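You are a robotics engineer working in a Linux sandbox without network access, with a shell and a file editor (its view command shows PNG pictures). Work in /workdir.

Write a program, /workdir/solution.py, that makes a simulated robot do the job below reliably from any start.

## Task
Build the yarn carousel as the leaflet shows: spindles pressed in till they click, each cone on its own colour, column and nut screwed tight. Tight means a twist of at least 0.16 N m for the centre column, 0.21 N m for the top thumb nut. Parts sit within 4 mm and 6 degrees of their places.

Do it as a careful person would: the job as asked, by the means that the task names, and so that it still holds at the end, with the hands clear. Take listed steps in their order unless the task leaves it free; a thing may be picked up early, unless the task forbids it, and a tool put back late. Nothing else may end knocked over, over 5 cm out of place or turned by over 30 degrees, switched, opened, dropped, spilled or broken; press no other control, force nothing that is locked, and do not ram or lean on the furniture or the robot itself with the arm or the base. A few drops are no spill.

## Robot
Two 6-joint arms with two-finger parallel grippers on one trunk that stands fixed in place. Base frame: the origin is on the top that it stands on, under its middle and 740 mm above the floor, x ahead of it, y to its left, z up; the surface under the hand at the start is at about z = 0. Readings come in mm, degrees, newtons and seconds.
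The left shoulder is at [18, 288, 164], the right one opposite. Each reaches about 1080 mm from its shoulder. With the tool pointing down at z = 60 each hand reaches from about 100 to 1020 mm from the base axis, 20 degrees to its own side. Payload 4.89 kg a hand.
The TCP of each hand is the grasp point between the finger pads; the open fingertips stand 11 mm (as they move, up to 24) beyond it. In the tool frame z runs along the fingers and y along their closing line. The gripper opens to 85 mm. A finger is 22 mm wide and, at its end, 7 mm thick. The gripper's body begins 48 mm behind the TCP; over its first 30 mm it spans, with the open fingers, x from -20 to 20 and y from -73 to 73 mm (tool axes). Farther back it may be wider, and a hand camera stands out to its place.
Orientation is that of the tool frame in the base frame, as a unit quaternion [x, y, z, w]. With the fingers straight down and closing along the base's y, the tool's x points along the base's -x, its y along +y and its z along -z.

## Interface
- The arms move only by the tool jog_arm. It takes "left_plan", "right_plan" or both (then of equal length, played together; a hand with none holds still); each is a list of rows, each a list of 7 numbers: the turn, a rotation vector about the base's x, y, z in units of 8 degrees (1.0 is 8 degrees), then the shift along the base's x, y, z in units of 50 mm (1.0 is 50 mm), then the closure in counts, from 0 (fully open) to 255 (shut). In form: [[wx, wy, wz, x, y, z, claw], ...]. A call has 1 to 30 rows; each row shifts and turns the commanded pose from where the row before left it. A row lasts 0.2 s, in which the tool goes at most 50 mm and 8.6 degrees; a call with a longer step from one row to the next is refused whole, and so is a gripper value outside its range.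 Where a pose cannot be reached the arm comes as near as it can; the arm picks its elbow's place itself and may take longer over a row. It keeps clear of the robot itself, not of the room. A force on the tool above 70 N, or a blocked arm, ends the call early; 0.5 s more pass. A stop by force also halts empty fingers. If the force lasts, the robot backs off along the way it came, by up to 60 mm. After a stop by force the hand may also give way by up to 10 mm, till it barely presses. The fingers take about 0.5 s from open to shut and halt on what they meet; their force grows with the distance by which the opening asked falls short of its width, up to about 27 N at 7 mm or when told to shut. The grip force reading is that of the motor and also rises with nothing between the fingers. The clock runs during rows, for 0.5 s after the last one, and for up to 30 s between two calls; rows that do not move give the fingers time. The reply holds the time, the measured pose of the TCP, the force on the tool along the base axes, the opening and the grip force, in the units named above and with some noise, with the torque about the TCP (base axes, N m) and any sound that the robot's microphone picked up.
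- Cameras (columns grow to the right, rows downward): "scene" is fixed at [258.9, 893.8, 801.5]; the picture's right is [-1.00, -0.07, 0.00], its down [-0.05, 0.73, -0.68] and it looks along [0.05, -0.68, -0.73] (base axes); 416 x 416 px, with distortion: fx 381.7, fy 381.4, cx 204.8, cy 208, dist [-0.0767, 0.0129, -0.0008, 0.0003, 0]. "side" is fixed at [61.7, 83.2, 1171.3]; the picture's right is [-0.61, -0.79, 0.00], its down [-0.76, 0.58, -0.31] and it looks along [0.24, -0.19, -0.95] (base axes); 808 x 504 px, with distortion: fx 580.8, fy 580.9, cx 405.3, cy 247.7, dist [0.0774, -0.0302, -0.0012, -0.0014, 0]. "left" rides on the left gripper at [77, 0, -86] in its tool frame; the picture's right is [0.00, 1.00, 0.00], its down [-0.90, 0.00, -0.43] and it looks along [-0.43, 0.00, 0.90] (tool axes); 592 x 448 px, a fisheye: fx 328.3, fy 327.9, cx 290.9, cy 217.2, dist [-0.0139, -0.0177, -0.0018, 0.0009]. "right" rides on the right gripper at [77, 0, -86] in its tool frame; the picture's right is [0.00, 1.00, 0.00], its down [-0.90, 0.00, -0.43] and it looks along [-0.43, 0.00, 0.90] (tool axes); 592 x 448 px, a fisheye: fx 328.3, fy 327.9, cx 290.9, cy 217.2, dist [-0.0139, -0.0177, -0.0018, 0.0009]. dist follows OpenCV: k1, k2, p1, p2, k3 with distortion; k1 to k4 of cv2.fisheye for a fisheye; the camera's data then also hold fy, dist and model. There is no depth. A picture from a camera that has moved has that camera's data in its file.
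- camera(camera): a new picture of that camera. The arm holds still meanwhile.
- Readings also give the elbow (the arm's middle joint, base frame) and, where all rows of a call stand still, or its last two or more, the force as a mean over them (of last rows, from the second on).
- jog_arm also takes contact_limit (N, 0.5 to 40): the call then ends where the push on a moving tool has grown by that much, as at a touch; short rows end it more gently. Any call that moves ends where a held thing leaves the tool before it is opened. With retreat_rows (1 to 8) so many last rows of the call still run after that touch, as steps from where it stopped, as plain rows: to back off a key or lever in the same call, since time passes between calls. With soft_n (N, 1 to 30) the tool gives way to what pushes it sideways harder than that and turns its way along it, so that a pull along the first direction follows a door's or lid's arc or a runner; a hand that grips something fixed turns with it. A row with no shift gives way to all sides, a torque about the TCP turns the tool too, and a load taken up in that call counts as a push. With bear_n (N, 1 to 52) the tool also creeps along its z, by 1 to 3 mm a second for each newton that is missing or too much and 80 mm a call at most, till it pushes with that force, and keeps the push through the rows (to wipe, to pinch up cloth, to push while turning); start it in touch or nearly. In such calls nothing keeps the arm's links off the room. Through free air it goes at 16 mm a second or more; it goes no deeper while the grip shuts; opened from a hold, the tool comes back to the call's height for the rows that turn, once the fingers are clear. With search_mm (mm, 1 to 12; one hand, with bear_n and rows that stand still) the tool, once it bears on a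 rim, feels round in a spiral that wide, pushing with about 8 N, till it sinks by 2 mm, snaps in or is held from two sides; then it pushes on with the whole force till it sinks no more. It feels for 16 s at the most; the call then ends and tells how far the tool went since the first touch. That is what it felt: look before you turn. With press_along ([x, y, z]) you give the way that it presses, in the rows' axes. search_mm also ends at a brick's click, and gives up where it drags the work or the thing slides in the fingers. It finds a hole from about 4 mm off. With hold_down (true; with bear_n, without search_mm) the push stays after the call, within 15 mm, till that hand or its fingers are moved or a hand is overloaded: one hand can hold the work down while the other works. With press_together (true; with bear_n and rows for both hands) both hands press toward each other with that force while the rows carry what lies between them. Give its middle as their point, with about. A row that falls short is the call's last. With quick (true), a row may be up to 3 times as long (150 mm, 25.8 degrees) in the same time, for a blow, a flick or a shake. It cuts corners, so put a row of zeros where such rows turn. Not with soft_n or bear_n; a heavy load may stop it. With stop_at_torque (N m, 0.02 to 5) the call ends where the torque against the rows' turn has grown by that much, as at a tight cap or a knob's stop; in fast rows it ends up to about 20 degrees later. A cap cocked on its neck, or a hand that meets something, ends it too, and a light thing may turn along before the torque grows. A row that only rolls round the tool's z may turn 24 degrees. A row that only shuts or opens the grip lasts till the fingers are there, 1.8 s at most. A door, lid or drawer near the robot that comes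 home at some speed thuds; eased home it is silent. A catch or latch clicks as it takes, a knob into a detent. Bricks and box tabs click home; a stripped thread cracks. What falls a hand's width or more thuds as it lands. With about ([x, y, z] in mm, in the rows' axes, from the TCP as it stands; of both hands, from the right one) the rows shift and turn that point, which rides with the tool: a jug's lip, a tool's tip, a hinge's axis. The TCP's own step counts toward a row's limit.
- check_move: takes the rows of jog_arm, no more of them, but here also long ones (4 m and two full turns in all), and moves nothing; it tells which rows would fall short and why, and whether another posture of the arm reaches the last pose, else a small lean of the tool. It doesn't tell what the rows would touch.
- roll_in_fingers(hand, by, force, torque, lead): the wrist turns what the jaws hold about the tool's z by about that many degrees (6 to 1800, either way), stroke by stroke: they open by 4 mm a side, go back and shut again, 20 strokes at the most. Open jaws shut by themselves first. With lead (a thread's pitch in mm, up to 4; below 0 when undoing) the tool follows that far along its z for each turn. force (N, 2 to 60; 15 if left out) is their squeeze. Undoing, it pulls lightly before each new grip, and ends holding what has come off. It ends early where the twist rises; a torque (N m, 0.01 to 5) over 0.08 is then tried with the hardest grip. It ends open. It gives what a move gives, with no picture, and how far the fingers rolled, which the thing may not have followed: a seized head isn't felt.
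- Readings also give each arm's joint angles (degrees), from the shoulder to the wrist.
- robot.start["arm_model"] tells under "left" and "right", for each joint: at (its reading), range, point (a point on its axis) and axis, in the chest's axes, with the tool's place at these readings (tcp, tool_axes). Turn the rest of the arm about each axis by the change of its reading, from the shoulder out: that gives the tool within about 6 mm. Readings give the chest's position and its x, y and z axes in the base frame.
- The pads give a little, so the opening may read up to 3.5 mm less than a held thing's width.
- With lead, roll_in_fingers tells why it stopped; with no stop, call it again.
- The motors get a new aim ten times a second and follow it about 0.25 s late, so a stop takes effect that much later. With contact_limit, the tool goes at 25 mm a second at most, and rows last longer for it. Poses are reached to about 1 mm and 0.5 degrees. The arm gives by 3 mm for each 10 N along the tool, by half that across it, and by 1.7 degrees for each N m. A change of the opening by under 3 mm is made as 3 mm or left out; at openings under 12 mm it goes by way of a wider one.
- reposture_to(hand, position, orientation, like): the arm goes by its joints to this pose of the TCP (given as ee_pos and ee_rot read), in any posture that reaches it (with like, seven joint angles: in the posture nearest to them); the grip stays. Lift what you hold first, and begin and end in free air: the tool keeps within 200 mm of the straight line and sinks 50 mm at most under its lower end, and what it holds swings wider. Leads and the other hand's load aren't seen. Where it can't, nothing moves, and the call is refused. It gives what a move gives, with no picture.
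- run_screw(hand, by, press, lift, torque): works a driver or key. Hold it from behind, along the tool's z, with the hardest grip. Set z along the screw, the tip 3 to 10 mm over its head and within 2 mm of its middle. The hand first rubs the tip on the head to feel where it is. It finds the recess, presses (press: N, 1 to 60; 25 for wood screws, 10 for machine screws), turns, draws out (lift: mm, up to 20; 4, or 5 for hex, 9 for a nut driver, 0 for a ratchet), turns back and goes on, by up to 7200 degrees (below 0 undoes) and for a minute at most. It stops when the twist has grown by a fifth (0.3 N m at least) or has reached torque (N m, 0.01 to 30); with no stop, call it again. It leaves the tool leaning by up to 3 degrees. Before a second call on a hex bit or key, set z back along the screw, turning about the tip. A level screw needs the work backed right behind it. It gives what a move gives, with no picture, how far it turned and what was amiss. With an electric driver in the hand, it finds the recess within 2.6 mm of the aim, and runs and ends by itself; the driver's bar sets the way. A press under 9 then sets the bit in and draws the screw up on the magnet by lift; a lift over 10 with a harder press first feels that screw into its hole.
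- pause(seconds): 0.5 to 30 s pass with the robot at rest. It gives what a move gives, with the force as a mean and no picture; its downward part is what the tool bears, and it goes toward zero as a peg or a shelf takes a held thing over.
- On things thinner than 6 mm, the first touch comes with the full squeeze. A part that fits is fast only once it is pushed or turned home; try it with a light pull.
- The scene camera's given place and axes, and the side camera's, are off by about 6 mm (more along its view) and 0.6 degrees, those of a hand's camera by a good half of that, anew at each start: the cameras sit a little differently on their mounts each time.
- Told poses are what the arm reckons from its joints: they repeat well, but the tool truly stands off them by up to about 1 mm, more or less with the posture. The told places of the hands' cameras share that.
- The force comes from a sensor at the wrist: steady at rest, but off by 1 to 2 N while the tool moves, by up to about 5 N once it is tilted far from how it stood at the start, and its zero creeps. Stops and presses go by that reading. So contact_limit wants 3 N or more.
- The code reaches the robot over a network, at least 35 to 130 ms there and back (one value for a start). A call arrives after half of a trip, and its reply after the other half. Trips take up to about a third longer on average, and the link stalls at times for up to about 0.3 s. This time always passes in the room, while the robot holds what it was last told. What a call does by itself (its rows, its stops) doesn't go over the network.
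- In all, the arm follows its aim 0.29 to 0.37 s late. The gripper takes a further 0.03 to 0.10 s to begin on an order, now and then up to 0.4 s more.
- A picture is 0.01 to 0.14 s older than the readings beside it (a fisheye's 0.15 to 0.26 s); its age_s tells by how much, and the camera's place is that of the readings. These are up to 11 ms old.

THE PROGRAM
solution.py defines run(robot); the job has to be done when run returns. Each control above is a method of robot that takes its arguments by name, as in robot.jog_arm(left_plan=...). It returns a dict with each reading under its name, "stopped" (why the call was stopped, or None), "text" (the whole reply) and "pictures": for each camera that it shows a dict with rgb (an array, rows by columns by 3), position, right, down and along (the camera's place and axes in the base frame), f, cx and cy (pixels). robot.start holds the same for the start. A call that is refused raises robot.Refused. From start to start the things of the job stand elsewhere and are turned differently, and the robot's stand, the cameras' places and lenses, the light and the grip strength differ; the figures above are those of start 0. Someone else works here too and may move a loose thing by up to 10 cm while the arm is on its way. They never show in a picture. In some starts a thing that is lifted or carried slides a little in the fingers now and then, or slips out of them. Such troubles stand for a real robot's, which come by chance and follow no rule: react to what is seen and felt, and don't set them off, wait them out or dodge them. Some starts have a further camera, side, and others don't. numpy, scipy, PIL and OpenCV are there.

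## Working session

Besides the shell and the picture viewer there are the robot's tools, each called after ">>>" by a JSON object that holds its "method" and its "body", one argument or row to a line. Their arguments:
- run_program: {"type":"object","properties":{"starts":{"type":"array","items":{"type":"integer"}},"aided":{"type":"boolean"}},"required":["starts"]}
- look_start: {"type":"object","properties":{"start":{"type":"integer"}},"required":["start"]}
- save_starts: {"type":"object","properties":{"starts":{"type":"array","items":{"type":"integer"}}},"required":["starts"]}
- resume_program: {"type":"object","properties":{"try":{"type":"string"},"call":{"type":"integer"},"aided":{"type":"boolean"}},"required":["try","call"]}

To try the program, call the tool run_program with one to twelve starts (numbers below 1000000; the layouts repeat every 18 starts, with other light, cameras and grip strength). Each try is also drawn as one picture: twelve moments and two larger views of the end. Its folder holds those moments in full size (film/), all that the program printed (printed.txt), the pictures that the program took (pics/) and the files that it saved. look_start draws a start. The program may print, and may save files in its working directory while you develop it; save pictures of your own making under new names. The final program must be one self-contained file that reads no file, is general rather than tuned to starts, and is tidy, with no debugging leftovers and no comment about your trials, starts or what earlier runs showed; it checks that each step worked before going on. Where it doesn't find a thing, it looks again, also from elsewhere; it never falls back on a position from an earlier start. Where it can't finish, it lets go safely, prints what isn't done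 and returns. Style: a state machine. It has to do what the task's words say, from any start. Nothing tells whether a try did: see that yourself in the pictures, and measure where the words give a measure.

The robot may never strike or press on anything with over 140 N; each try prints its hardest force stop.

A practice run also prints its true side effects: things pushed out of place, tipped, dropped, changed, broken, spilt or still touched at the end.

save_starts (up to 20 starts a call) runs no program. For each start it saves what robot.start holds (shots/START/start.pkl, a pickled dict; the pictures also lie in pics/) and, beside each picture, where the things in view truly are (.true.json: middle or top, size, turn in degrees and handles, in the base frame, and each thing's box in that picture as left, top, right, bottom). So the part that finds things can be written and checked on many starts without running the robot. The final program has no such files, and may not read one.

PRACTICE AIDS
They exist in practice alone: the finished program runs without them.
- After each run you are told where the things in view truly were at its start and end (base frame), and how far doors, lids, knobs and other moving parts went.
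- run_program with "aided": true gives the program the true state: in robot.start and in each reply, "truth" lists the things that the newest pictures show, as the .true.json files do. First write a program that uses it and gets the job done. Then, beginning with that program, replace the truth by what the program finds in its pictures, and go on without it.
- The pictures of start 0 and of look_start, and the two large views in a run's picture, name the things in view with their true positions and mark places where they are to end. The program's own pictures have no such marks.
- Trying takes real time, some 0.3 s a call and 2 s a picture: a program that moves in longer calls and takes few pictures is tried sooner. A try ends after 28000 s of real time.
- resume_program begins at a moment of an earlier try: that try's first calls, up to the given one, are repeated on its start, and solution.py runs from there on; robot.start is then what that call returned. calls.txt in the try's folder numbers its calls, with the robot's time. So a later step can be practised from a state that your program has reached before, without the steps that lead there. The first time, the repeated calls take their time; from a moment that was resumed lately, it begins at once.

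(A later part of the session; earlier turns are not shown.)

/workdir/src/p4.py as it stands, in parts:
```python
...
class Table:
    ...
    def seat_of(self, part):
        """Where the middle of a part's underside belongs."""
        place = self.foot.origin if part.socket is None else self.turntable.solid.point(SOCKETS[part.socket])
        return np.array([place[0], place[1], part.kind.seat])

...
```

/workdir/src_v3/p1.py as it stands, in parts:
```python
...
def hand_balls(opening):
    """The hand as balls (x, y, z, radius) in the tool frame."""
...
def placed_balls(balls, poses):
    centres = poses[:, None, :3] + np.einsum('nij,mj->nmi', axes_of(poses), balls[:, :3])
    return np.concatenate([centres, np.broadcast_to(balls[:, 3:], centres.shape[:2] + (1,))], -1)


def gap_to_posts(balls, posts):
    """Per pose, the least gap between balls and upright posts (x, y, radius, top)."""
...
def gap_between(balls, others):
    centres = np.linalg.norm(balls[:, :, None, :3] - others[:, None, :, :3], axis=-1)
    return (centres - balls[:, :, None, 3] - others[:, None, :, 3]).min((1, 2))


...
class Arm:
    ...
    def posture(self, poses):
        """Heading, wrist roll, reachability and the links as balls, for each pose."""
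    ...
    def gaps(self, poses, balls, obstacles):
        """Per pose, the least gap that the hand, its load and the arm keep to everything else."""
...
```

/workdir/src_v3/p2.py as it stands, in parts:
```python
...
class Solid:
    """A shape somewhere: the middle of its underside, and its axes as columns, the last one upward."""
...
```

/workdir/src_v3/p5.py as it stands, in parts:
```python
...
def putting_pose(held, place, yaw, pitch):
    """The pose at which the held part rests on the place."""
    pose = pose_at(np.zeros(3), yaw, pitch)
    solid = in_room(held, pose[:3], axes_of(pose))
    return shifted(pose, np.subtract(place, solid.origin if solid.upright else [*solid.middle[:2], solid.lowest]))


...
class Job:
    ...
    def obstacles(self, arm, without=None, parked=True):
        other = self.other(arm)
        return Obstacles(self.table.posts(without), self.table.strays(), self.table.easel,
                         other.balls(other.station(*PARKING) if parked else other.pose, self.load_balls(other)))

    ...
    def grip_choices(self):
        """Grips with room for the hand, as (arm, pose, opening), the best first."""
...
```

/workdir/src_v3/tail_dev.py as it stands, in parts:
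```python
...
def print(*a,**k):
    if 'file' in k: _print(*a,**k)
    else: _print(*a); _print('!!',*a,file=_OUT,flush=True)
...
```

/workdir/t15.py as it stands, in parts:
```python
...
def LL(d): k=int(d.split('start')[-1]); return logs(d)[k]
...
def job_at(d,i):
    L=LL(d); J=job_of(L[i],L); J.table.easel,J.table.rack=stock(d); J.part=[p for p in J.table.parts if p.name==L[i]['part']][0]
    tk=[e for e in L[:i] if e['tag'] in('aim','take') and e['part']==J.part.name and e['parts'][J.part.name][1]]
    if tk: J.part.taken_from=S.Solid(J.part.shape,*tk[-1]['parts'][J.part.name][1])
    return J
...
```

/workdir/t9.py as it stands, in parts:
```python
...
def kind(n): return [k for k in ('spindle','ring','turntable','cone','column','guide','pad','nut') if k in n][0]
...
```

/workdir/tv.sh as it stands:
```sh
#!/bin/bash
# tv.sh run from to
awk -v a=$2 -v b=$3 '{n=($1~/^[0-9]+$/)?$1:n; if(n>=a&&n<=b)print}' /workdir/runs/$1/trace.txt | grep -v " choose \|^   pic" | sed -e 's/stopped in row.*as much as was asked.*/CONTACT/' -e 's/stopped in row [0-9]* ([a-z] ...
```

```bash
cd /workdir && ./tv.sh 023_start57 175 262 150 | grep -v "^ check"; echo ------; ./tv.sh 023_start56 540 572 200
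```

```text
 176 right 297.1 [450.7, -98.7, 123.7] F [-0.1, -0.2, -0.3] op 12.0 [12.0] 
 held [ 0.1 -0. 81.4] 0.1 under 42.3 op 12.0
176 carry spindle on red right [451.3 -98.8 123.7 60. 0. ]
178 align spindle on red right [229.7 -41.7 142.4 51.8 0.1]
 held [ 0. -0.1 81.4] 0.1 under 61.3 op 12.0
179 probe spindle on red right [229.7 -41.7 142.4 51.8 0.1]
 183 right 309.2 [228.6, -42.5, 110.8] F [0.3, -0.4, 0.1] op 12.0 [5.0] 
 held [ 0. -0.1 81.4] 0.1 under 29.4 op 12.0
183 press spindle on red right [229.6 -42.6 110.2 51.8 0.1]
 184 right 313.1 [229.3, -41.6, 101.3] F [-0.8, -0.6, 13.0] op 12.0 [20.0] heard: snap
 held [ 0. -0.1 81.4] 0.1 under 19.9 op 12.0
184 release spindle on red right [229.3 -41.6 101.3 51.8 0.5]
186 verify spindle on red right [228.6 -42.6 156.5 52. 0.1]
187 approach spindle on orange right [228.6 -42.6 156.5 52. 0.1]
189 aim spindle on orange right [ 443. -138.8 147.7 60. 0. ]
190 take spindle on orange right [ 443. -138.8 147.7 60. 0. ]
 192 right 326.9 [443.4, -139.6, 93.7] F [0.1, 0.3, 0.5] op 33.5 [8.0] 
 195 right 331.4 [443.7, -139.8, 123.7] F [0.4, -0.5, -0.5] op 12.0 [12.0] 
 held [ 0.5 -0. 81.7] 0.1 under 42.0 op 12.0
195 carry spindle on orange right [ 443.7 -140. 123.7 60. 0. ]
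197 align spindle on orange right [225.9 20.9 142.7 61.4 0.1]
 held [ 0.5 0.2 81.7] 0.1 under 61.8 op 12.0
198 probe spindle on orange right [225.9 20.9 142.7 61.4 0.1]
 202 right 343.6 [226.1, 20.9, 111.4] F [0.1, 0.1, 0.6] op 12.0 [5.0] 
 held [ 0.5 0.2 81.7] 0.1 under 29.7 op 12.0
202 press spindle on orange right [226.3 21.1 110.2 61.4 0.1]
 203 right 347.7 [227.2, 22.3, 103.4] F [0.3, 0.4, 13.3] op 12.0 [20.0] 
205 press_on_top spindle on orange right [226.3 20.6 156.5 61.2 0.3]
 213 right 365.1 [227.5, 23.0, 132.6] F [-0.2, -1.3, 32.4] op 0.0 [33.0] heard: snap
215 verify spindle on orange right [225.9 21.3 149.4 53.1 -0.1]
216 approach spindle on yellow right [225.9 21.3 149.4 53.1 -0.1]
218 aim spindle on yellow right [ 435.5 -180. 147.7 60. 0. ]
219 take spindle on yellow right [ 435.5 -180. 147.7 60. 0. ]
 221 right 377.2 [436.0, -181.8, 94.3] F [-0.2, -0.1, -0.1] op 34.0 [8.0] 
 224 right 381.9 [435.8, -181.7, 124.3] F [0.0, 0.3, -0.6] op 12.0 [12.0] 
 held [-0.2 -0. 82.3] 0.2 under 42.0 op 12.0
224 carry spindle on yellow right [ 436.4 -181.1 123.7 60. 0. ]
226 align spindle on yellow right [169.6 48.2 143.3 61.5 0.2]
 held [-0.1 0.2 82.3] 0.2 under 62.0 op 12.0
227 probe spindle on yellow right [169.6 48.2 143.3 61.5 0.2]
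 231 right 395.1 [170.2, 48.6, 112.2] F [0.1, -0.1, 0.5] op 12.0 [5.0] 
 held [-0.1 0.2 82.3] 0.2 under 29.9 op 12.0
231 press spindle on yellow right [170.5 49.4 111. 61.5 0.2]
 232 right 399.2 [170.6, 50.1, 103.0] F [0.4, 0.6, 14.1] op 12.0 [20.0] 
234 press_on_top spindle on yellow right [169.4 49.2 156.5 61.3 0.6]
 242 right 416.2 [171.6, 50.8, 132.6] F [-1.6, 1.6, 31.9] op 0.0 [33.0] heard: snap
244 verify spindle on yellow right [170.8 48. 149.6 60.8 -0.3]
245 approach spindle on green right [170.8 48. 149.6 60.8 -0.3]
247 aim spindle on green right [ 428.1 -221.2 147.7 60. 0. ]
248 take spindle on green right [ 428.1 -221.2 147.7 60. 0. ]
 250 right 428.7 [429.2, -222.2, 93.9] F [0.1, 0.8, 0.1] op 34.0 [8.0] 
 253 right 433.2 [428.7, -222.4, 123.9] F [-0.4, 0.3, 0.0] op 12.0 [12.0] 
 held [ 0.5 -0. 81.9] -0.0 under 42.0 op 12.0
253 carry spindle on green right [ 429.3 -222.7 123.7 60. 0. ]
256 align spindle on green right [ 118.3 14.3 142.9 -166.4 -0. ]
 held [ 0.4 0.4 81.9] -0.0 under 61.2 op 12.0
257 probe spindle on green right [ 118.3 14.3 142.9 -166.4 -0. ]
 261 right 447.4 [117.7, 15.0, 117.0] F [-0.1, 0.1, 2.2] op 12.0 [5.0] CONTACT
------
540 approach thumb nut right [244.4 -47.8 216. 45.4 0.3]
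542 aim thumb nut right [ 275.3 -479.7 72.5 15. -15. ]
543 take thumb nut right [ 275.3 -479.7 72.5 15. -15. ]
 545 right 1093.4 [264.3, -482.5, 28.8] F [-1.7, 0.1, 1.1] op 52.4 [8.0] 
 548 right 1098.3 [264.5, -482.8, 58.6] F [-1.8, 0.4, -0.1] op 31.2 [12.0] 
 held [-3.3 -0. 28.9] -14.9 under 29.8 op 31.2
548 carry thumb nut right [ 264.4 -482.7 58.3 15. -15. ]
548 set_down thumb nut right [ 264.4 -482.7 58.3 15. -15. ]
 552 right 1104.6 [322.4, -563.1, 39.0] F [-1.5, -0.7, 1.3] op 31.2 [6.0] CONTACT
!! thumb nut: the hand was stopped
552 recover thumb nut right [ 322.4 -563.1 39. -57.1 -14.9]
552 carry thumb nut right [ 322.4 -563.1 39. -57.1 -14.9]
552 set_down thumb nut right [ 322.4 -563.1 39. -57.1 -14.9]
 556 right 1108.8 [323.8, -562.5, 47.7] F [-1.8, -0.3, 0.9] op 31.2 [6.0] 
 557 right 1111.6 [323.7, -562.3, 39.1] F [-1.8, -0.5, 1.2] op 31.2 [4.0] CONTACT
559 approach thumb nut right [ 323.7 -562.3 70. -17.2 -14.9]
561 aim thumb nut right [ 320. -560. 73.3 -60. 0. ]
562 take thumb nut right [ 320. -560. 73.3 -60. 0. ]
 564 right 1123.7 [319.4, -560.7, 26.7] F [-1.9, 0.3, 0.6] op 53.6 [8.0] 
 567 right 1128.3 [319.4, -560.2, 56.2] F [-0.9, 0.2, 0.0] op 31.2 [12.0] 
 held [-0.2 0. 26.7] 0.2 under 29.5 op 31.2
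567 carry thumb nut right [ 319.4 -560.3 56.3 -60. 0. ]
 569 right 1131.3 [374.5, -472.3, 156.6] F [-1.3, 0.1, 0.4] op 0.0 [] heard: thud / : the held thing left the tool; the commanded pose is now the measured one
!! thumb nut: the carry was cut short
569 recover thumb nut right [ 374.5 -472.3 156.6 -39.3 0.1]
571 search thumb nut right [ 374.4 -472.2 206.6 -39.3 0.1]
 found (array([ 344.6, -532. , 0. ]), array([ 0., 0., 100.]))
 cpu 4
```

```bash
cd /workdir && cat > t16.py <<'E'
from t15 import *
d='runs/023_start58'; L=LL(d)
i=[i for i,e in enumerate(L) if e['part']=='yellow cone' and e['tag']=='set_down'][0]
J=job_at(d,i); e=L[i]; p=J.part; J.held=S.Solid(p.shape,*e['held']); J.arm=J.arms[1]
place=J.table.seat_of(p); print(place)
for arm in J.arms:
    balls,ob=S.hand_balls(p.kind.width+14),J.obstacles(arm)
    yaws=np.arange(0,360,30.); lows=np.array([S.putting_pose(J.held,place,y,0) for y in yaws]); highs=lows+[0,0,100,0,0]
    print(arm.side,arm.gaps(lows,balls,ob),arm.gaps(highs,balls,ob))
    _,_,r,near,far=arm.posture(lows); print(S.gap_to_posts(far,ob.posts),S.gap_between(np.concatenate([far,near],1),ob.other_arm),S.gap_to_posts(S.placed_balls(balls,lows),ob.posts))
    print(np.round(far[0]))
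J.arm=J.arms[1]
for a,p_,o in J.grip_choices()[:3] if p.solid is not None else []: print(a.side,p_)
E
python3 t16.py; grep -l "pop" runs/0[12]*/trace.txt; grep -h -B3 "pop" runs/02[012]*/trace.txt | cut -c1-150 | head -30; ./tv.sh 023_start57 256 345 120 | grep "CONTACT\|probe\|align\|snap" | cut -c1-110
```

```text
[167.5 185.1  36. ]
left [   6.4   15.7   12.9    3.4    3.6 -100.     5.5   15.7   14.8    4.2    3.3    8.3] [  57.5   57.5   57.5   57.5   57.5 -100.    57.5   57.5   57.5   57.5   57.5   57.5]
[61.  60.7 60.4 60.2 60.1 60.3 60.5 60.8 61.1 61.3 61.4 61.3] [357.7 358.2 358.5 358.5 358.3 357.9 357.4 356.9 356.6 356.6 356.8 357.2] [ 6.4 15.7 12.9  3.4  3.6  9.6  5.5 15.7 14.8  4.2  3.3  8.3]
[[-121.  534.  531.   50.]
 [ -75.  503.  497.   50.]
 [ -29.  472.  464.   50.]
 [  18.  440.  430.   50.]
 [  64.  409.  396.   50.]
 [ 110.  378.  362.   50.]
 [ 157.  346.  329.   50.]
 [ 157.  346.  329.   48.]
 [ 121.  294.  329.   48.]
 [  86.  241.  329.   48.]
 [  86.  241.  329.   50.]
 [ 127.  213.  329.   50.]
 [ 169.  185.  329.   50.]]
right [ -31.1  -27.5   -8.4  -20.4  -17.4  -15.1  -31.7  -26.4 -100.   -56.4  -45.9  -13.3] [  -6.4  -12.2   -2.1   -2.9  -12.1   -5.4   -7.6  -11.8 -100.   -23.2  -53.6  -30. ]
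[83.6 83.7 83.6 83.3 82.8 82.4 82.  81.9 81.9 82.3 82.7 83.2] [14.1 13.6 13.2 12.8 12.6 12.8 13.1 13.6 14.  14.4 14.6 14.5] [ 6.4 15.7 12.9  3.4  3.6  9.6  5.5 15.7 14.8  4.2  3.3  8.3]
[[ 122. -254.  550.   50.]
 [ 143. -205.  513.   50.]
 [ 164. -155.  476.   50.]
 [ 184. -105.  440.   50.]
 [ 205.  -56.  403.   50.]
 [ 226.   -6.  366.   50.]
 [ 247.   44.  329.   50.]
 [ 247.   44.  329.   48.]
 [ 188.   68.  329.   48.]
 [ 130.   93.  329.   48.]
 [ 130.   93.  329.   50.]
 [ 149.  139.  329.   50.]
 [ 169.  185.  329.   50.]]
runs/023_start48/trace.txt
runs/023_start50/trace.txt
256 align spindle on green right [ 118.3 14.3 142.9 -166.4 -0. ]
257 probe spindle on green right [ 118.3 14.3 142.9 -166.4 -0. ]
 261 right 447.4 [117.7, 15.0, 117.0] F [-0.1, 0.1, 2.2] op 12.0 [5.0] CONTACT
 266 right 453.4 [119.2, 15.7, 116.8] F [-0.1, 0.2, 1.6] op 12.0 [5.0] CONTACT
 271 right 459.6 [119.6, 17.3, 116.7] F [0.1, 0.4, 2.0] op 12.0 [5.0] CONTACT
 276 right 465.9 [116.8, 17.5, 116.7] F [0.2, 0.4, 1.5] op 12.0 [5.0] CONTACT
 281 right 471.9 [115.6, 15.0, 117.0] F [0.9, 0.2, 2.2] op 12.0 [5.0] CONTACT
 286 right 477.9 [117.2, 13.4, 117.1] F [0.0, 0.3, 2.0] op 12.0 [5.0] CONTACT
 291 right 484.0 [119.1, 14.2, 117.1] F [0.1, 0.0, 1.8] op 12.0 [5.0] CONTACT
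 296 right 490.0 [120.2, 17.2, 116.9] F [0.5, -0.2, 2.1] op 12.0 [5.0] CONTACT
 301 right 496.1 [118.0, 18.3, 116.8] F [0.0, -0.1, 1.7] op 12.0 [5.0] CONTACT
 306 right 502.2 [115.5, 16.3, 116.8] F [0.2, 0.5, 1.8] op 12.0 [5.0] CONTACT
 311 right 508.4 [115.7, 13.5, 116.9] F [0.0, 0.5, 1.6] op 12.0 [5.0] CONTACT
 316 right 514.4 [117.0, 11.7, 117.4] F [0.4, 0.4, 2.2] op 12.0 [5.0] CONTACT
 321 right 520.5 [121.5, 13.3, 116.7] F [0.0, 0.6, 1.9] op 12.0 [5.0] CONTACT
325 align spindle on green right [119.1 14.5 142.9 33.5 -0. ]
326 probe spindle on green right [119.1 14.5 142.9 33.5 -0. ]
 331 right 540.0 [120.3, 16.1, 102.5] F [-1.4, 0.3, 14.3] op 12.0 [20.0] heard: snap
344 align spindle on blue right [ 122.7 -46.6 143.6 -266.6 0.1]
345 probe spindle on blue right [ 122.7 -46.6 143.6 -266.6 0.1]
```

```bash
cd /workdir && grep -h "snap" runs/023_start48/trace.txt runs/023_start50/trace.txt | cut -c1-140; for s in 47 48 49 50 51 52 53 54 55 56 57; do echo $s; grep -A3 "slide_home .* cone" runs/023_start$s/trace.txt | grep "\[9.0\]" | awk '{printf "%s %s %s %s %s %s | ", $6,$8,$9,$10,($0~/CONTACT/)?"C":"",($0~/pop/)?"POP":""}'; echo; done
```

```text
      136 left 227.6 [236.0, 147.0, 105.9] F [0.5, -1.3, 3.1] op 12.1 [20.0] heard: snap / stopped in row 15 (left hand): the force on the t
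      155 left 261.6 [177.9, 168.9, 105.3] F [0.6, -0.5, 3.7] op 12.1 [20.0] heard: snap / stopped in row 16 (left hand): the force on the t
      176 right 300.2 [128.8, 134.1, 104.7] F [0.7, -1.1, 17.1] op 12.1 [20.0] heard: snap
      195 right 336.0 [137.8, 71.8, 104.6] F [-2.9, -2.2, 18.4] op 12.1 [20.0] heard: snap
      214 right 371.4 [195.8, 48.4, 104.9] F [-0.1, -3.8, 18.2] op 12.1 [20.0] heard: snap
      233 right 406.6 [245.4, 87.3, 104.4] F [0.6, -1.2, 17.5] op 12.1 [20.0] heard: snap
      140 right 230.8 [361.9, -146.9, 104.0] F [-1.7, 0.2, 15.6] op 12.0 [20.0] heard: snap
      179 right 290.2 [349.4, -84.5, 104.1] F [-0.7, -1.3, 16.9] op 12.0 [20.0] heard: snap
      223 right 356.1 [290.8, -64.7, 104.4] F [-1.7, -0.6, 17.9] op 12.0 [20.0] heard: snap
      262 right 415.5 [245.0, -104.9, 104.4] F [-3.0, -0.7, 18.4] op 12.0 [20.0] heard: snap
      281 right 451.2 [256.4, -165.4, 105.6] F [-0.2, -0.5, 3.0] op 12.0 [20.0] heard: snap / stopped in row 16 (right hand): the force on t
      300 right 484.8 [314.6, -186.6, 104.1] F [-0.8, -1.4, 15.4] op 12.0 [20.0] heard: snap
47
92.7] [-0.3, -0.2, 0.7]   | 91.1] [-0.1, 0.7, 0.5]   | 91.2] [-0.1, 0.4, 0.3]   | 92.8] [-0.1, 0.2, 0.3]   | 91.7] [-0.4, 0.5, 0.3]   | 92.5] [-0.1, 0.3, 0.4]   | 
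48
92.1] [0.7, 0.0, 0.2]   | 137.9] [0.4, 0.3, -0.1]  POP | 93.0] [-0.4, -0.4, 0.6]   | 91.7] [0.4, -0.2, 0.2]   | 91.1] [-0.1, 0.1, 0.4]   | 91.0] [0.2, 0.0, 0.7]   | 
49
91.1] [0.1, -0.3, 0.4]   | 91.1] [0.6, 0.2, 0.0]   | 91.6] [0.6, 0.1, 0.0]   | 93.0] [0.2, 0.3, 0.4]   | 92.8] [-0.1, 0.4, 0.0]   | 91.2] [0.5, -0.1, 0.5]   | 
50
91.8] [0.2, -0.1, -0.1]   | 91.9] [-0.2, 0.1, 0.2]   | 91.8] [-0.1, -0.2, -0.1]   | 90.5] [0.0, 0.5, -0.1]   | 91.1] [-0.2, 0.3, -0.2]  POP | 92.4] [0.4, 0.4, 0.0]   | 
51
91.7] [0.0, 0.3, 0.1]   | 92.8] [-0.6, -0.1, 0.5]   | 91.5] [-0.4, -0.6, 0.3]   | 91.9] [0.0, -0.8, 1.1]   | 92.1] [0.3, -0.5, 0.3]   | 93.0] [-0.3, -0.6, 0.6]   | 
52
92.6] [0.4, 0.4, 1.3]   | 90.8] [0.6, 0.4, 0.0]   | 92.6] [0.1, 0.4, 0.6]   | 91.9] [1.0, 0.7, 0.4]   | 91.1] [0.6, 0.2, 0.2]   | 92.4] [0.2, 0.8, 0.5]   | 
53
91.8] [0.4, 0.0, 0.1]   | 91.9] [0.5, 0.0, 0.3]   | 92.8] [0.2, 0.4, -0.2]   | 91.8] [0.9, 0.7, -0.4]   | 92.4] [0.6, 0.2, -0.1]   | 91.8] [0.9, 0.0, -0.1]   | 
54
92.6] [-0.2, -0.2, 0.7]   | 93.0] [0.3, 0.1, 1.0]   | 93.2] [-0.1, -0.1, 0.3]   | 92.2] [-0.2, -0.2, 1.3]   | 91.7] [0.3, -0.8, -0.6]   | 92.0] [-0.3, 0.2, 1.1]   | 
55
91.2] [0.2, -0.2, 0.0]   | 93.6] [0.2, 0.3, 0.5]   | 92.1] [-0.1, 0.0, -0.1]   | 91.9] [-4.3, 0.5, 2.6]   | 93.6] [-0.3, -0.2, 0.3]   | 92.0] [-1.5, 3.2, 2.0]   | 
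56
93.7] [-0.6, 0.9, 0.4]   | 91.4] [-0.5, 0.6, 0.3]   | 93.4] [-0.6, 0.6, 0.1]   | 91.7] [-1.0, 0.3, 0.4]   | 97.6] [-0.4, 0.6, 0.9]   | 91.8] [-1.4, 1.1, 0.2]   | 
57
91.8] [0.0, 0.2, 0.8]   | 92.2] [-0.6, 0.4, 0.6]   | 91.5] [0.3, 0.8, 0.6]   | 91.9] [0.5, 0.3, 0.7]   | 91.5] [0.0, 0.7, 0.3]   | 90.9] [-0.2, 0.2, 0.6]   | 
```

```bash
cd /workdir && grep -n "" runs/023_start48/calls.txt | sed -n '1,3p;228,245p' | cut -c1-220; grep -c "" runs/023_start48/calls.txt; grep -n "^ *27[2-6] " runs/023_start48/trace.txt | cut -c1-100; ls runs/023_start48
```

```text
1:1 1.9 s jog_arm
2:2 3.3 s jog_arm
3:3 3.4 s check_move
228:228 395.9 s camera
229:229 397.2 s jog_arm
230:230 398.2 s jog_arm
231:231 399.3 s jog_arm
232:232 402.5 s jog_arm
233:233 406.6 s jog_arm
234:234 408.9 s jog_arm
235:235 411.2 s jog_arm
236:236 411.2 s camera
237:237 411.8 s check_move
238:238 414.4 s jog_arm
239:239 414.5 s camera
240:240 415.4 s jog_arm
241:241 419.7 s jog_arm
242:242 419.7 s camera
243:243 421.9 s jog_arm
244:244 424.3 s jog_arm
245:245 424.5 s check_move
468
253:      273 right 480.0 [173.0, 169.7, 156.3] F [0.2, -0.6, 1.3] op 33.2 [5.0] stopped in row 13 (
255:273 slide_home orange cone right [173.  169.7 156.3  64.5  -0.5]
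256:      274 right 482.3 [173.1, 170.8, 137.9] F [0.4, 0.3, -0.1] op 32.9 [9.0] heard: pop / stoppe
257:      275 right 487.8 [172.6, 170.7, 110.3] F [0.3, 0.0, 0.1] op 32.9 [5.0] 
258:      276 right 492.6 [172.7, 169.9, 88.5] F [-0.3, -1.0, 1.8] op 32.9 [5.0] stopped in row 22 (
260:276 release orange cone right [172.7 169.9  88.5  65.   -0.2]
calls.txt
film
film.png
log.pkl
pics
printed.txt
solution.py
trace.txt
```

```bash
cd /workdir && cat > solution.py <<'E'
import numpy as np
def run(robot):
    def j(rows,**k):
        o=robot.jog_arm(right_plan=[[0,0,0,x/50,y/50,z/50,255] for x,y,z in rows],**k)
        print(o['right_ee_pos'],o['right_wrist_force'],o['right_wrist_torque'],o.get('heard',''),(o['stopped'] or '')[:30]); return o
    for i in range(8): j([(0,0,-1)]*3+[(0,0,0)]*2)
    print('lateral radial')
    for i in range(10):
        o=j([(-0.1,0.5,0)]+[(0,0,0)]*3)
        if 'pop' in o['text']: break
E
```

```text
(no output)
```

>>> {"method": "resume_program", "body": {
  "try": "023_start48",
  "call": 273,
  "aided": true
}}

```text
start 48: the program ran to its end; ended at 508 s after 18 calls; force stops 0; side effects: cone orange is still touched; picture: runs/024_start48/film.png
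truly, at the start (base frame, mm): iron foot middle [186.0, 108.0, 34.0], turned 94.0 degrees; thrust ring middle [249.0, 467.0, 4.0], turned 160.0 degrees; turntable middle [341.0, 307.0, 17.0], turned 88.0 degrees; yarn cone middle [380.0, 79.0, 32.0], turned 163.0 degrees; yarn cone middle [536.0, -233.0, 32.0], turned -46.0 degrees; yarn cone middle [256.0, -300.0, 32.0], turned -175.0 degrees; yarn cone middle [330.0, -143.0, 32.0], turned -16.0 degrees; yarn cone middle [629.0, -303.0, 32.0], turned -61.0 degrees; yarn cone middle [213.0, -214.0, 32.0], turned -26.0 degrees; yarn guide middle [424.0, 497.0, 8.0], turned 8.0 degrees; felt needle pad middle [353.0, -226.0, 8.0], turned -43.0 degrees; centre column middle [486.0, 352.0, 64.0], turned -18.0 degrees; cone spindle middle [435.0, -75.0, 56.0], turned 0.0 degrees; cone spindle middle [435.0, -117.0, 56.0], turned 0.0 degrees; cone spindle middle [435.0, -159.0, 56.0], turned 0.0 degrees; cone spindle middle [435.0, -201.0, 56.0], turned 0.0 degrees
truly, at the end (base frame, mm): iron foot middle [186.0, 108.0, 34.0], turned 94.0 degrees; thrust ring middle [186.0, 108.0, 16.0], turned 80.0 degrees; turntable middle [186.0, 109.0, 37.0], turned 42.0 degrees; yarn cone middle [232.0, 151.0, 68.0], turned -131.0 degrees; yarn cone middle [173.0, 173.0, 112.0], turned 94.0 degrees; yarn cone middle [256.0, -300.0, 32.0], turned -175.0 degrees; yarn cone middle [330.0, -143.0, 32.0], turned -16.0 degrees; yarn cone middle [629.0, -303.0, 32.0], turned -61.0 degrees; yarn cone middle [213.0, -214.0, 32.0], turned -26.0 degrees; yarn guide middle [424.0, 497.0, 8.0], turned 8.0 degrees; felt needle pad middle [353.0, -226.0, 8.0], turned -43.0 degrees; centre column middle [486.0, 352.0, 64.0], turned -18.0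 degrees; cone spindle middle [232.0, 150.0, 68.0], turned 57.0 degrees; cone spindle middle [173.0, 171.0, 68.0], turned 42.0 degrees; cone spindle middle [127.0, 128.0, 68.0], turned 5.0 degrees; cone spindle middle [140.0, 67.0, 68.0], turned 3.0 degrees
[172.6, 170.8, 152.9] [-0.3, 0.1, 0.8] [-0.03, -0.03, 0.01] pop 
[172.9, 170.4, 150.8] [0.4, -0.9, 1.2] [-0.02, 0.02, 0.0] snap 
[172.7, 170.3, 147.8] [-0.1, -1.3, 1.2] [0.05, -0.02, 0.01]  
[172.8, 169.7, 144.7] [0.6, -0.7, 1.5] [0.0, 0.08, 0.03]  
[172.9, 169.7, 140.9] [0.5, -0.8, 0.2] [-0.09, 0.02, 0.02]  
[172.5, 170.3, 138.6] [0.3, -0.8, -0.4] [0.1, 0.06, 0.01] pop 
[172.7, 170.2, 135.3] [0.4, -0.2, 0.1] [0.03, 0.08, 0.01]  
[172.6, 170.4, 131.8] [0.7, -0.3, 0.8] [0.04, 0.12, 0.0]  
lateral radial
[172.6, 170.4, 131.9] [0.5, -0.5, 0.8] [0.07, 0.07, 0.01]  
[172.2, 171.3, 131.7] [0.3, 0.4, 0.8] [-0.05, 0.06, 0.01]  
[172.2, 171.3, 131.7] [0.3, 0.2, 0.6] [-0.03, 0.04, 0.02]  
[172.2, 171.3, 131.7] [0.3, 0.2, 0.9] [-0.03, 0.04, 0.02]  
[172.2, 171.3, 131.7] [0.5, 0.3, 0.8] [-0.06, 0.08, 0.03]  
[172.2, 171.3, 131.7] [0.2, 0.3, 0.7] [-0.03, 0.05, 0.01]  
[172.2, 171.3, 131.7] [0.4, 0.4, 0.7] [-0.06, 0.07, 0.02]  
[172.2, 171.3, 131.7] [0.3, 0.5, 0.7] [-0.07, 0.05, 0.02]  
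[172.2, 171.3, 131.7] [0.4, 0.4, 0.6] [-0.06, 0.07, 0.02]  
[172.2, 171.3, 131.7] [0.6, 0.2, 0.7] [-0.02, 0.1, 0.02]
```

```bash
cd /workdir && cat > solution.py <<'E'
import numpy as np
def run(robot):
    def j(rows,**k):
        o=robot.jog_arm(left_plan=[[0,0,0,x/50,y/50,z/50,255] for x,y,z in rows],**k)
        print(o['left_ee_pos'],o['left_wrist_force'],o['left_wrist_torque'][:2],o.get('heard',''),(o['stopped'] or '')[:30]); return o
    j([(0,0,0)]*3)
    for i in range(5): j([(0,0,-1)]+[(0,0,0)]*3)
    print('up')
    for i in range(14):
        o=j([(0,0,1)]+[(0,0,0)]*3)
        if 'pop' in o['text']: break
    print('down')
    for i in range(16):
        o=j([(0,0,-1)]+[(0,0,0)]*3)
        if 'snap' in o['text']: break
    for i in range(3): j([(0,0,-1)]+[(0,0,0)]*3)
E
```

```text
(no output)
```

>>> {"method": "resume_program", "body": {
  "try": "023_start48",
  "call": 155,
  "aided": true
}}

```text
start 48: the program ran to its end; ended at 318 s after 39 calls; force stops 0; side effects: carousel pin1 is still touched; picture: runs/025_start48/film.png
truly, at the start (base frame, mm): iron foot middle [186.0, 108.0, 34.0], turned 94.0 degrees; thrust ring middle [249.0, 467.0, 4.0], turned 160.0 degrees; turntable middle [341.0, 307.0, 17.0], turned 88.0 degrees; yarn cone middle [380.0, 79.0, 32.0], turned 163.0 degrees; yarn cone middle [536.0, -233.0, 32.0], turned -46.0 degrees; yarn cone middle [256.0, -300.0, 32.0], turned -175.0 degrees; yarn cone middle [330.0, -143.0, 32.0], turned -16.0 degrees; yarn cone middle [629.0, -303.0, 32.0], turned -61.0 degrees; yarn cone middle [213.0, -214.0, 32.0], turned -26.0 degrees; yarn guide middle [424.0, 497.0, 8.0], turned 8.0 degrees; felt needle pad middle [353.0, -226.0, 8.0], turned -43.0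 degrees; centre column middle [486.0, 352.0, 64.0], turned -18.0 degrees; cone spindle middle [435.0, -75.0, 56.0], turned 0.0 degrees; cone spindle middle [435.0, -117.0, 56.0], turned 0.0 degrees; cone spindle middle [435.0, -159.0, 56.0], turned 0.0 degrees; cone spindle middle [435.0, -201.0, 56.0], turned 0.0 degrees
truly, at the end (base frame, mm): iron foot middle [186.0, 108.0, 34.0], turned 94.0 degrees; thrust ring middle [186.0, 108.0, 16.0], turned 79.0 degrees; turntable middle [186.0, 108.0, 37.0], turned 38.0 degrees; yarn cone middle [380.0, 79.0, 32.0], turned 163.0 degrees; yarn cone middle [536.0, -233.0, 32.0], turned -46.0 degrees; yarn cone middle [256.0, -300.0, 32.0], turned -175.0 degrees; yarn cone middle [330.0, -143.0, 32.0], turned -16.0 degrees; yarn cone middle [629.0, -303.0, 32.0], turned -61.0 degrees; yarn cone middle [213.0, -214.0, 32.0], turned -26.0 degrees; yarn guide middle [424.0, 497.0, 8.0], turned 8.0 degrees; felt needle pad middle [353.0, -226.0, 8.0], turned -43.0 degrees; centre column middle [486.0, 352.0, 64.0], turned -18.0 degrees; cone spindle middle [235.0, 148.0, 67.0], turned 53.0 degrees; cone spindle middle [177.0, 170.0, 66.0], turned 32.0 degrees; cone spindle middle [435.0, -159.0, 56.0], turned 0.0 degrees; cone spindle middle [435.0, -201.0, 56.0], turned 0.0 degrees
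[177.7, 168.9, 105.6] [0.3, -0.5, 3.8] [0.07, -0.02]  
[177.8, 169.0, 105.3] [-0.4, 0.8, 6.5] [0.05, -0.01]  
[177.5, 169.2, 105.1] [-0.4, 1.0, 6.9] [0.05, 0.0]  
[177.9, 169.5, 104.7] [-0.8, 1.8, 9.0] [0.04, 0.02]  
[177.5, 169.5, 104.6] [0.1, 3.0, 12.5] [0.1, 0.04]  
[177.9, 169.6, 104.5] [-0.9, 3.0, 15.5] [0.07, 0.09]  
up
[177.6, 169.5, 104.5] [0.2, 2.7, 13.0] [0.13, 0.04]  
[177.8, 169.6, 104.6] [-0.4, 1.2, 10.1] [0.1, 0.05]  
[177.0, 169.3, 104.9] [0.4, 1.3, 7.5] [0.08, 0.02]  
[177.1, 169.3, 105.0] [0.2, -0.1, 4.4] [0.04, 0.03]  
[177.1, 169.2, 105.4] [0.4, -1.0, 1.7] [0.05, 0.03]  
[177.2, 169.4, 105.7] [0.0, -1.0, 1.0] [0.09, -0.01]  
[177.2, 169.5, 106.1] [0.4, -0.8, -1.9] [0.21, 0.09]  
[176.9, 169.7, 106.2] [0.1, -1.3, -2.9] [0.19, 0.03]  
[177.0, 169.2, 106.9] [0.5, -2.7, -4.4] [0.14, 0.03]  
[177.2, 168.8, 108.5] [0.7, -2.7, -4.5] [0.12, 0.01]  
[177.2, 168.3, 109.1] [0.7, -2.8, -4.7] [0.12, 0.0]  
[177.5, 168.6, 109.7] [1.5, -5.4, -5.9] [0.04, 0.03]  
[177.5, 168.0, 111.1] [1.4, -4.1, -5.3] [0.09, 0.03]  
[177.1, 168.1, 111.3] [1.6, -5.4, -5.8] [0.02, 0.0]  
down
[177.5, 168.7, 111.2] [0.9, -5.5, -4.4] [-0.05, 0.04]  
[177.3, 168.7, 110.8] [1.4, -3.3, -1.9] [-0.05, 0.1]  
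[177.3, 168.5, 110.1] [1.3, -1.7, -1.4] [0.01, 0.13]  
[177.2, 168.5, 109.4] [0.9, -1.8, -1.6] [0.0, 0.02]  
[177.0, 168.8, 108.0] [1.3, -3.0, -1.4] [-0.1, 0.02]  
[177.1, 168.5, 107.5] [0.9, -2.0, -1.7] [0.0, 0.03]  
[177.5, 168.9, 106.8] [0.5, 0.0, 0.9] [-0.04, 0.03]  
[177.5, 169.0, 106.3] [0.1, 1.0, 2.5] [-0.06, 0.02]  
[177.2, 169.2, 106.1] [0.2, 0.8, 3.7] [-0.04, 0.04]  
[177.4, 169.4, 105.8] [-0.3, 1.4, 6.5] [-0.03, 0.03]  
[177.6, 169.4, 105.5] [-0.2, 2.4, 8.5] [-0.08, 0.08]  
[178.0, 169.7, 105.1] [-0.3, 3.6, 11.7] [-0.02, 0.14]  
[177.6, 169.7, 105.0] [0.2, 4.3, 12.4] [0.01, 0.08]  
[177.5, 169.7, 104.8] [0.2, 5.0, 15.1] [0.03, 0.12]  
[178.0, 169.9, 104.7] [-0.5, 5.3, 18.4] [0.01, 0.15]  
[178.0, 169.8, 104.7] [-0.7, 5.7, 21.1] [0.06, 0.14]  
[178.0, 169.9, 104.0] [-0.9, 6.1, 23.2] [0.09, 0.16]  
[178.2, 169.6, 103.3] [-0.9, 5.9, 23.5] [0.13, 0.16]  
[178.9, 169.4, 101.5] [-0.6, 5.2, 21.9] [0.11, 0.13]
```

```bash
cd /workdir && echo "presses: $(cat runs/023_*/trace.txt | grep -c '\[20.0\]')  with contact: $(cat runs/023_*/trace.txt | grep '\[20.0\]' | grep -c 'as much as')"; cat > solution.py <<'E'
import numpy as np
def run(robot):
    def j(rows,**k):
        o=robot.jog_arm(right_plan=[[0,0,0,x/50,y/50,z/50,255] for x,y,z in rows],**k)
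        t=[(t['centre'],t['tilt']) for t in robot.camera(camera='scene')['truth'] if ('spindle' in t['name'] or 'cone' in t['name'] or 'turnt' in t['name']) and abs(t['centre'][1]-171)<9 and abs(t['centre'][0]-173)<9]
        print(o['right_ee_pos'],o['right_wrist_force'],o['right_wrist_torque'][:2],o.get('heard',''),(o['stopped'] or '')[:30],t,'short' in o['text'] or 'reach' in o['text']); return o
    j([(0,0,0)]*2)
    for i in range(6): j([(0.15,-0.7,0)]+[(0,0,0)]*2)
    print('down')
    for i in range(4): j([(0,0,-1)]*4+[(0,0,0)]*2)
    print('back')
    for i in range(6): j([(-0.15,0.7,0)]+[(0,0,0)]*2)
E
```

```text
presses: 72  with contact: 8
```

>>> {"method": "resume_program", "body": {
  "try": "023_start48",
  "call": 273,
  "aided": true
}}

```text
start 48: the program ran to its end; ended at 504 s after 34 calls; force stops 0; side effects: cone orange is still touched; picture: runs/026_start48/film.png
truly, at the start (base frame, mm): iron foot middle [186.0, 108.0, 34.0], turned 94.0 degrees; thrust ring middle [249.0, 467.0, 4.0], turned 160.0 degrees; turntable middle [341.0, 307.0, 17.0], turned 88.0 degrees; yarn cone middle [380.0, 79.0, 32.0], turned 163.0 degrees; yarn cone middle [536.0, -233.0, 32.0], turned -46.0 degrees; yarn cone middle [256.0, -300.0, 32.0], turned -175.0 degrees; yarn cone middle [330.0, -143.0, 32.0], turned -16.0 degrees; yarn cone middle [629.0, -303.0, 32.0], turned -61.0 degrees; yarn cone middle [213.0, -214.0, 32.0], turned -26.0 degrees; yarn guide middle [424.0, 497.0, 8.0], turned 8.0 degrees; felt needle pad middle [353.0, -226.0, 8.0], turned -43.0 degrees; centre column middle [486.0, 352.0, 64.0], turned -18.0 degrees; cone spindle middle [435.0, -75.0, 56.0], turned 0.0 degrees; cone spindle middle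 [435.0, -117.0, 56.0], turned 0.0 degrees; cone spindle middle [435.0, -159.0, 56.0], turned 0.0 degrees; cone spindle middle [435.0, -201.0, 56.0], turned 0.0 degrees
truly, at the end (base frame, mm): iron foot middle [186.0, 108.0, 34.0], turned 94.0 degrees; turntable middle [186.0, 108.0, 37.0], turned 42.0 degrees; yarn cone middle [232.0, 150.0, 68.0], turned -131.0 degrees; yarn cone middle [174.0, 172.0, 120.0], turned 94.0 degrees; yarn cone middle [256.0, -300.0, 32.0], turned -175.0 degrees; yarn cone middle [330.0, -143.0, 32.0], turned -16.0 degrees; yarn cone middle [629.0, -303.0, 32.0], turned -61.0 degrees; yarn cone middle [213.0, -214.0, 32.0], turned -26.0 degrees; yarn guide middle [424.0, 497.0, 8.0], turned 8.0 degrees; felt needle pad middle [353.0, -226.0, 8.0], turned -43.0 degrees; centre column middle [486.0, 352.0, 64.0], turned -18.0 degrees; cone spindle middle [232.0, 150.0, 68.0], turned 57.0 degrees; cone spindle middle [173.0, 169.0, 68.0], turned 35.0 degrees; cone spindle middle [127.0, 127.0, 68.0], turned 5.0 degrees; cone spindle middle [140.0, 67.0, 68.0], turned 3.0 degrees; cone spindle middle [199.0, 47.0, 68.0], turned -12.0 degrees
[172.6, 170.7, 156.1] [0.2, 0.1, 0.8] [-0.02, 0.04] pop  [([173.0, 173.0, 136.0], 5), ([173.0, 169.0, 68.0], 0)] False
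[173.2, 169.8, 156.0] [0.3, 0.1, 0.4] [-0.02, 0.06]   [([174.0, 172.0, 136.0], 5), ([173.0, 169.0, 68.0], 0)] False
[173.2, 169.8, 156.0] [0.3, 0.6, 0.5] [-0.08, 0.05]   [([174.0, 172.0, 136.0], 5), ([173.0, 169.0, 68.0], 0)] False
[173.4, 168.9, 156.0] [-0.2, 0.2, 0.6] [0.02, 0.01]   [([174.0, 171.0, 136.0], 5), ([173.0, 169.0, 68.0], 0)] False
[173.0, 167.7, 156.1] [0.4, 1.3, 1.4] [0.07, 0.12]   [([174.0, 170.0, 136.0], 5), ([173.0, 168.0, 68.0], 0)] False
[173.3, 167.0, 155.8] [1.0, 0.3, -0.1] [-0.05, 0.15] pop  [([174.0, 169.0, 136.0], 5), ([173.0, 168.0, 68.0], 1)] False
[173.3, 166.9, 155.8] [0.4, 0.2, 0.1] [-0.02, 0.09]   [([174.0, 169.0, 136.0], 4), ([173.0, 168.0, 68.0], 1)] False
down
[173.7, 165.9, 152.8] [0.8, -0.3, 0.3] [0.03, 0.13]   [([175.0, 168.0, 133.0], 4), ([173.0, 168.0, 68.0], 2)] False
[173.9, 166.0, 148.0] [0.2, -0.1, 0.4] [0.02, 0.05]   [([175.0, 168.0, 128.0], 4), ([173.0, 168.0, 68.0], 2)] False
[173.9, 165.8, 144.5] [0.0, -0.2, 0.1] [0.03, 0.01]   [([175.0, 168.0, 125.0], 4), ([173.0, 167.0, 68.0], 2)] False
[174.1, 166.1, 140.6] [-0.3, 0.1, 1.3] [0.03, -0.03]   [([175.0, 168.0, 121.0], 4), ([174.0, 168.0, 68.0], 2)] False
back
[173.5, 167.2, 140.3] [0.1, -0.2, 0.8] [0.04, 0.03]   [([174.0, 169.0, 121.0], 4), ([173.0, 168.0, 68.0], 1)] False
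[173.2, 168.0, 140.3] [0.4, -0.6, 0.5] [0.09, 0.07]   [([174.0, 170.0, 121.0], 4), ([173.0, 168.0, 68.0], 0)] False
[173.2, 168.0, 140.3] [0.2, -0.7, 0.3] [0.09, 0.02]   [([174.0, 170.0, 121.0], 4), ([173.0, 168.0, 68.0], 0)] False
[172.9, 169.0, 140.3] [0.6, -0.5, 0.1] [0.05, 0.09]   [([173.0, 171.0, 121.0], 4), ([173.0, 169.0, 68.0], 0)] False
[173.4, 170.1, 140.3] [0.4, -0.2, -0.5] [0.03, 0.07]   [([174.0, 172.0, 120.0], 4), ([173.0, 169.0, 68.0], 1)] False
[173.4, 170.1, 140.3] [0.6, -0.2, -0.4] [0.02, 0.09]   [([174.0, 172.0, 120.0], 4), ([173.0, 169.0, 68.0], 1)] False
```

```bash
cd /workdir && cat > solution.py <<'E'
import numpy as np
def run(robot):
    def j(rows,c=255,**k):
        o=robot.jog_arm(right_plan=[[0,0,0,x/50,y/50,z/50,c] for x,y,z in rows],**k)
        t=[(t['centre'],t['tilt']) for t in robot.camera(camera='scene')['truth'] if ('spindle' in t['name'] or 'cone' in t['name'] or 'turnt' in t['name']) and abs(t['centre'][1]-171)<9 and abs(t['centre'][0]-173)<9]
        print(o['right_ee_pos'],o['right_wrist_force'],o['right_wrist_torque'][:2],o.get('heard',''),(o['stopped'] or '')[:30],t); return o
    j([(0,0,0)]*6)
    j([(0,-0.5,-3)]*2+[(0,0,0)]*2)
    for i in range(13):
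        o=j([(0,0,-1)]+[(0,0,0)]*3)
        if o['right_wrist_force'][2]>28: break
    j([(0,0,3)]*8+[(0,0,0)]*3)
E
```

```text
(no output)
```

>>> {"method": "resume_program", "body": {
  "try": "023_start48",
  "call": 279,
  "aided": true
}}

```text
start 48: the program ran to its end; ended at 523 s after 32 calls; force stops 0; side effects: none; picture: runs/027_start48/film.png
truly, at the start (base frame, mm): iron foot middle [186.0, 108.0, 34.0], turned 94.0 degrees; thrust ring middle [249.0, 467.0, 4.0], turned 160.0 degrees; turntable middle [341.0, 307.0, 17.0], turned 88.0 degrees; yarn cone middle [380.0, 79.0, 32.0], turned 163.0 degrees; yarn cone middle [536.0, -233.0, 32.0], turned -46.0 degrees; yarn cone middle [256.0, -300.0, 32.0], turned -175.0 degrees; yarn cone middle [330.0, -143.0, 32.0], turned -16.0 degrees; yarn cone middle [629.0, -303.0, 32.0], turned -61.0 degrees; yarn cone middle [213.0, -214.0, 32.0], turned -26.0 degrees; yarn guide middle [424.0, 497.0, 8.0], turned 8.0 degrees; felt needle pad middle [353.0, -226.0, 8.0], turned -43.0 degrees; centre column middle [486.0, 352.0, 64.0], turned -18.0 degrees; cone spindle middle [435.0, -75.0, 56.0], turned 0.0 degrees; cone spindle middle [435.0, -117.0, 56.0], turned 0.0 degrees; cone spindle middle [435.0, -159.0, 56.0], turned 0.0 degrees; cone spindle middle [435.0, -201.0, 56.0], turned 0.0 degrees
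truly, at the end (base frame, mm): iron foot middle [186.0, 108.0, 34.0], turned 94.0 degrees; turntable middle [186.0, 108.0, 37.0], turned 43.0 degrees; yarn cone middle [232.0, 149.0, 68.0], turned -128.0 degrees; yarn cone middle [173.0, 169.0, 68.0], turned 125.0 degrees; yarn cone middle [256.0, -300.0, 32.0], turned -175.0 degrees; yarn cone middle [330.0, -143.0, 32.0], turned -16.0 degrees; yarn cone middle [629.0, -303.0, 32.0], turned -61.0 degrees; yarn cone middle [213.0, -214.0, 32.0], turned -26.0 degrees; yarn guide middle [424.0, 497.0, 8.0], turned 8.0 degrees; felt needle pad middle [353.0, -226.0, 8.0], turned -43.0 degrees; centre column middle [486.0, 352.0, 64.0], turned -18.0 degrees; cone spindle middle [232.0, 150.0, 68.0], turned 58.0 degrees; cone spindle middle [173.0, 169.0, 68.0], turned 63.0 degrees; cone spindle middle [127.0, 127.0, 68.0], turned 6.0 degrees; cone spindle middle [141.0, 66.0, 68.0], turned 3.0 degrees; cone spindle middle [200.0, 48.0, 68.0], turned -11.0 degrees
[172.8, 170.3, 144.7] [0.4, 0.1, 0.5] [-0.02, 0.07]   [([173.0, 170.0, 68.0], 0), ([173.0, 169.0, 69.0], 0)]
[173.3, 169.2, 139.5] [-0.1, -0.3, 1.2] [0.04, 0.0]   [([173.0, 170.0, 68.0], 0), ([173.0, 169.0, 69.0], 0)]
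[173.1, 169.5, 138.6] [0.2, -0.3, 1.1] [0.04, 0.05]   [([173.0, 170.0, 68.0], 0), ([173.0, 169.0, 69.0], 0)]
[173.1, 169.4, 137.7] [0.5, -0.3, 1.2] [0.02, 0.08]   [([173.0, 170.0, 68.0], 0), ([173.0, 169.0, 69.0], 0)]
[173.2, 169.3, 136.7] [0.3, -0.1, 0.7] [0.02, 0.05]   [([173.0, 170.0, 68.0], 0), ([173.0, 169.0, 69.0], 0)]
[173.1, 169.4, 135.7] [0.1, 0.2, 1.4] [-0.05, 0.03]   [([173.0, 170.0, 68.0], 0), ([173.0, 169.0, 69.0], 0)]
[173.2, 169.6, 135.3] [0.4, 0.3, 3.2] [-0.04, 0.07]   [([173.0, 170.0, 68.0], 0), ([173.0, 170.0, 68.0], 0)]
[173.1, 169.7, 135.1] [0.6, -0.1, 4.8] [0.03, 0.11]   [([173.0, 170.0, 67.0], 1), ([173.0, 170.0, 68.0], 0)]
[173.2, 170.1, 134.6] [-0.1, -0.2, 7.5] [0.04, 0.01]   [([173.0, 170.0, 67.0], 1), ([173.0, 170.0, 67.0], 1)]
[173.2, 170.1, 134.6] [-0.4, 0.0, 7.6] [0.02, -0.02]   [([173.0, 170.0, 67.0], 1), ([173.0, 170.0, 67.0], 1)]
[173.3, 170.4, 134.2] [0.0, 0.2, 10.3] [-0.02, 0.04]   [([173.0, 170.0, 67.0], 1), ([173.0, 170.0, 67.0], 1)]
[173.1, 169.9, 134.1] [0.4, 0.4, 11.9] [-0.04, 0.09]   [([173.0, 170.0, 67.0], 1), ([173.0, 169.0, 67.0], 1)]
[172.8, 170.8, 134.0] [0.4, -0.2, 13.7] [0.02, 0.07]   [([173.0, 170.0, 67.0], 2), ([173.0, 170.0, 67.0], 1)]
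[173.1, 170.7, 133.0] [0.4, 0.3, 14.4] [-0.02, 0.11] snap  [([173.0, 171.0, 67.0], 2), ([173.0, 170.0, 66.0], 1)]
[173.1, 170.7, 133.0] [0.3, 0.2, 16.4] [-0.02, 0.1]   [([173.0, 171.0, 67.0], 2), ([173.0, 170.0, 66.0], 1)]
[172.9, 169.2, 149.7] [-0.9, -0.4, -0.1] [0.07, -0.11]   [([173.0, 169.0, 68.0], 0), ([173.0, 169.0, 68.0], 0)]
```

```bash
cd /workdir && grep "slide_home .* cone" runs/023_start48/trace.txt | cut -c1-100; grep -A2 "release spindle on red" runs/023_start48/trace.txt | cut -c1-100; cat > solution.py <<'E'
import numpy as np
def run(robot):
    s=robot.start; h='right' if np.hypot(s['right_ee_pos'][0]-186,s['right_ee_pos'][1]-108)<80 else 'left'
    p=np.array(s[h+'_ee_pos']); r=(p[:2]-[186,108])/62
    def j(rows,**k):
        o=robot.jog_arm(**{h+'_plan':[[0,0,0,x/50,y/50,z/50,255] for x,y,z in rows]},**k)
        t=[(t['centre'],t['tilt']) for t in robot.camera(camera='scene')['truth'] if ('spindle' in t['name'] or 'cone' in t['name']) and abs(t['centre'][1]-p[1])<15 and abs(t['centre'][0]-p[0])<15]
        print(o[h+'_ee_pos'],o[h+'_wrist_force'],o.get('heard',''),(o['stopped'] or '')[:30],t); return o
    j([(0,0,0)]*2)
    for sg,n in ((-1,6),(1,12)):
      for i in range(n): j([(*(sg*r),0)]+[(0,0,0)]*2)
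E
```

```text
251 slide_home red cone right [ 231.8  150.7  155.1 -249.8    0.3]
273 slide_home orange cone right [173.  169.7 156.3  64.5  -0.5]
296 slide_home yellow cone right [127.1 128.5 155.6  70.6  -0.1]
316 slide_home green cone right [ 139.3   68.2  155.6 -257.     0.1]
336 slide_home blue cone right [197.4  48.1 155.9  17.4  -0.2]
356 slide_home purple cone right [244.5  89.9 155.5  65.8  -0.4]
136 release spindle on red left [236.  147.  105.9 -36.1   0.7]
138 verify spindle on red left [234.7 147.6 156.5 -36.    1. ]
   pic 33
```

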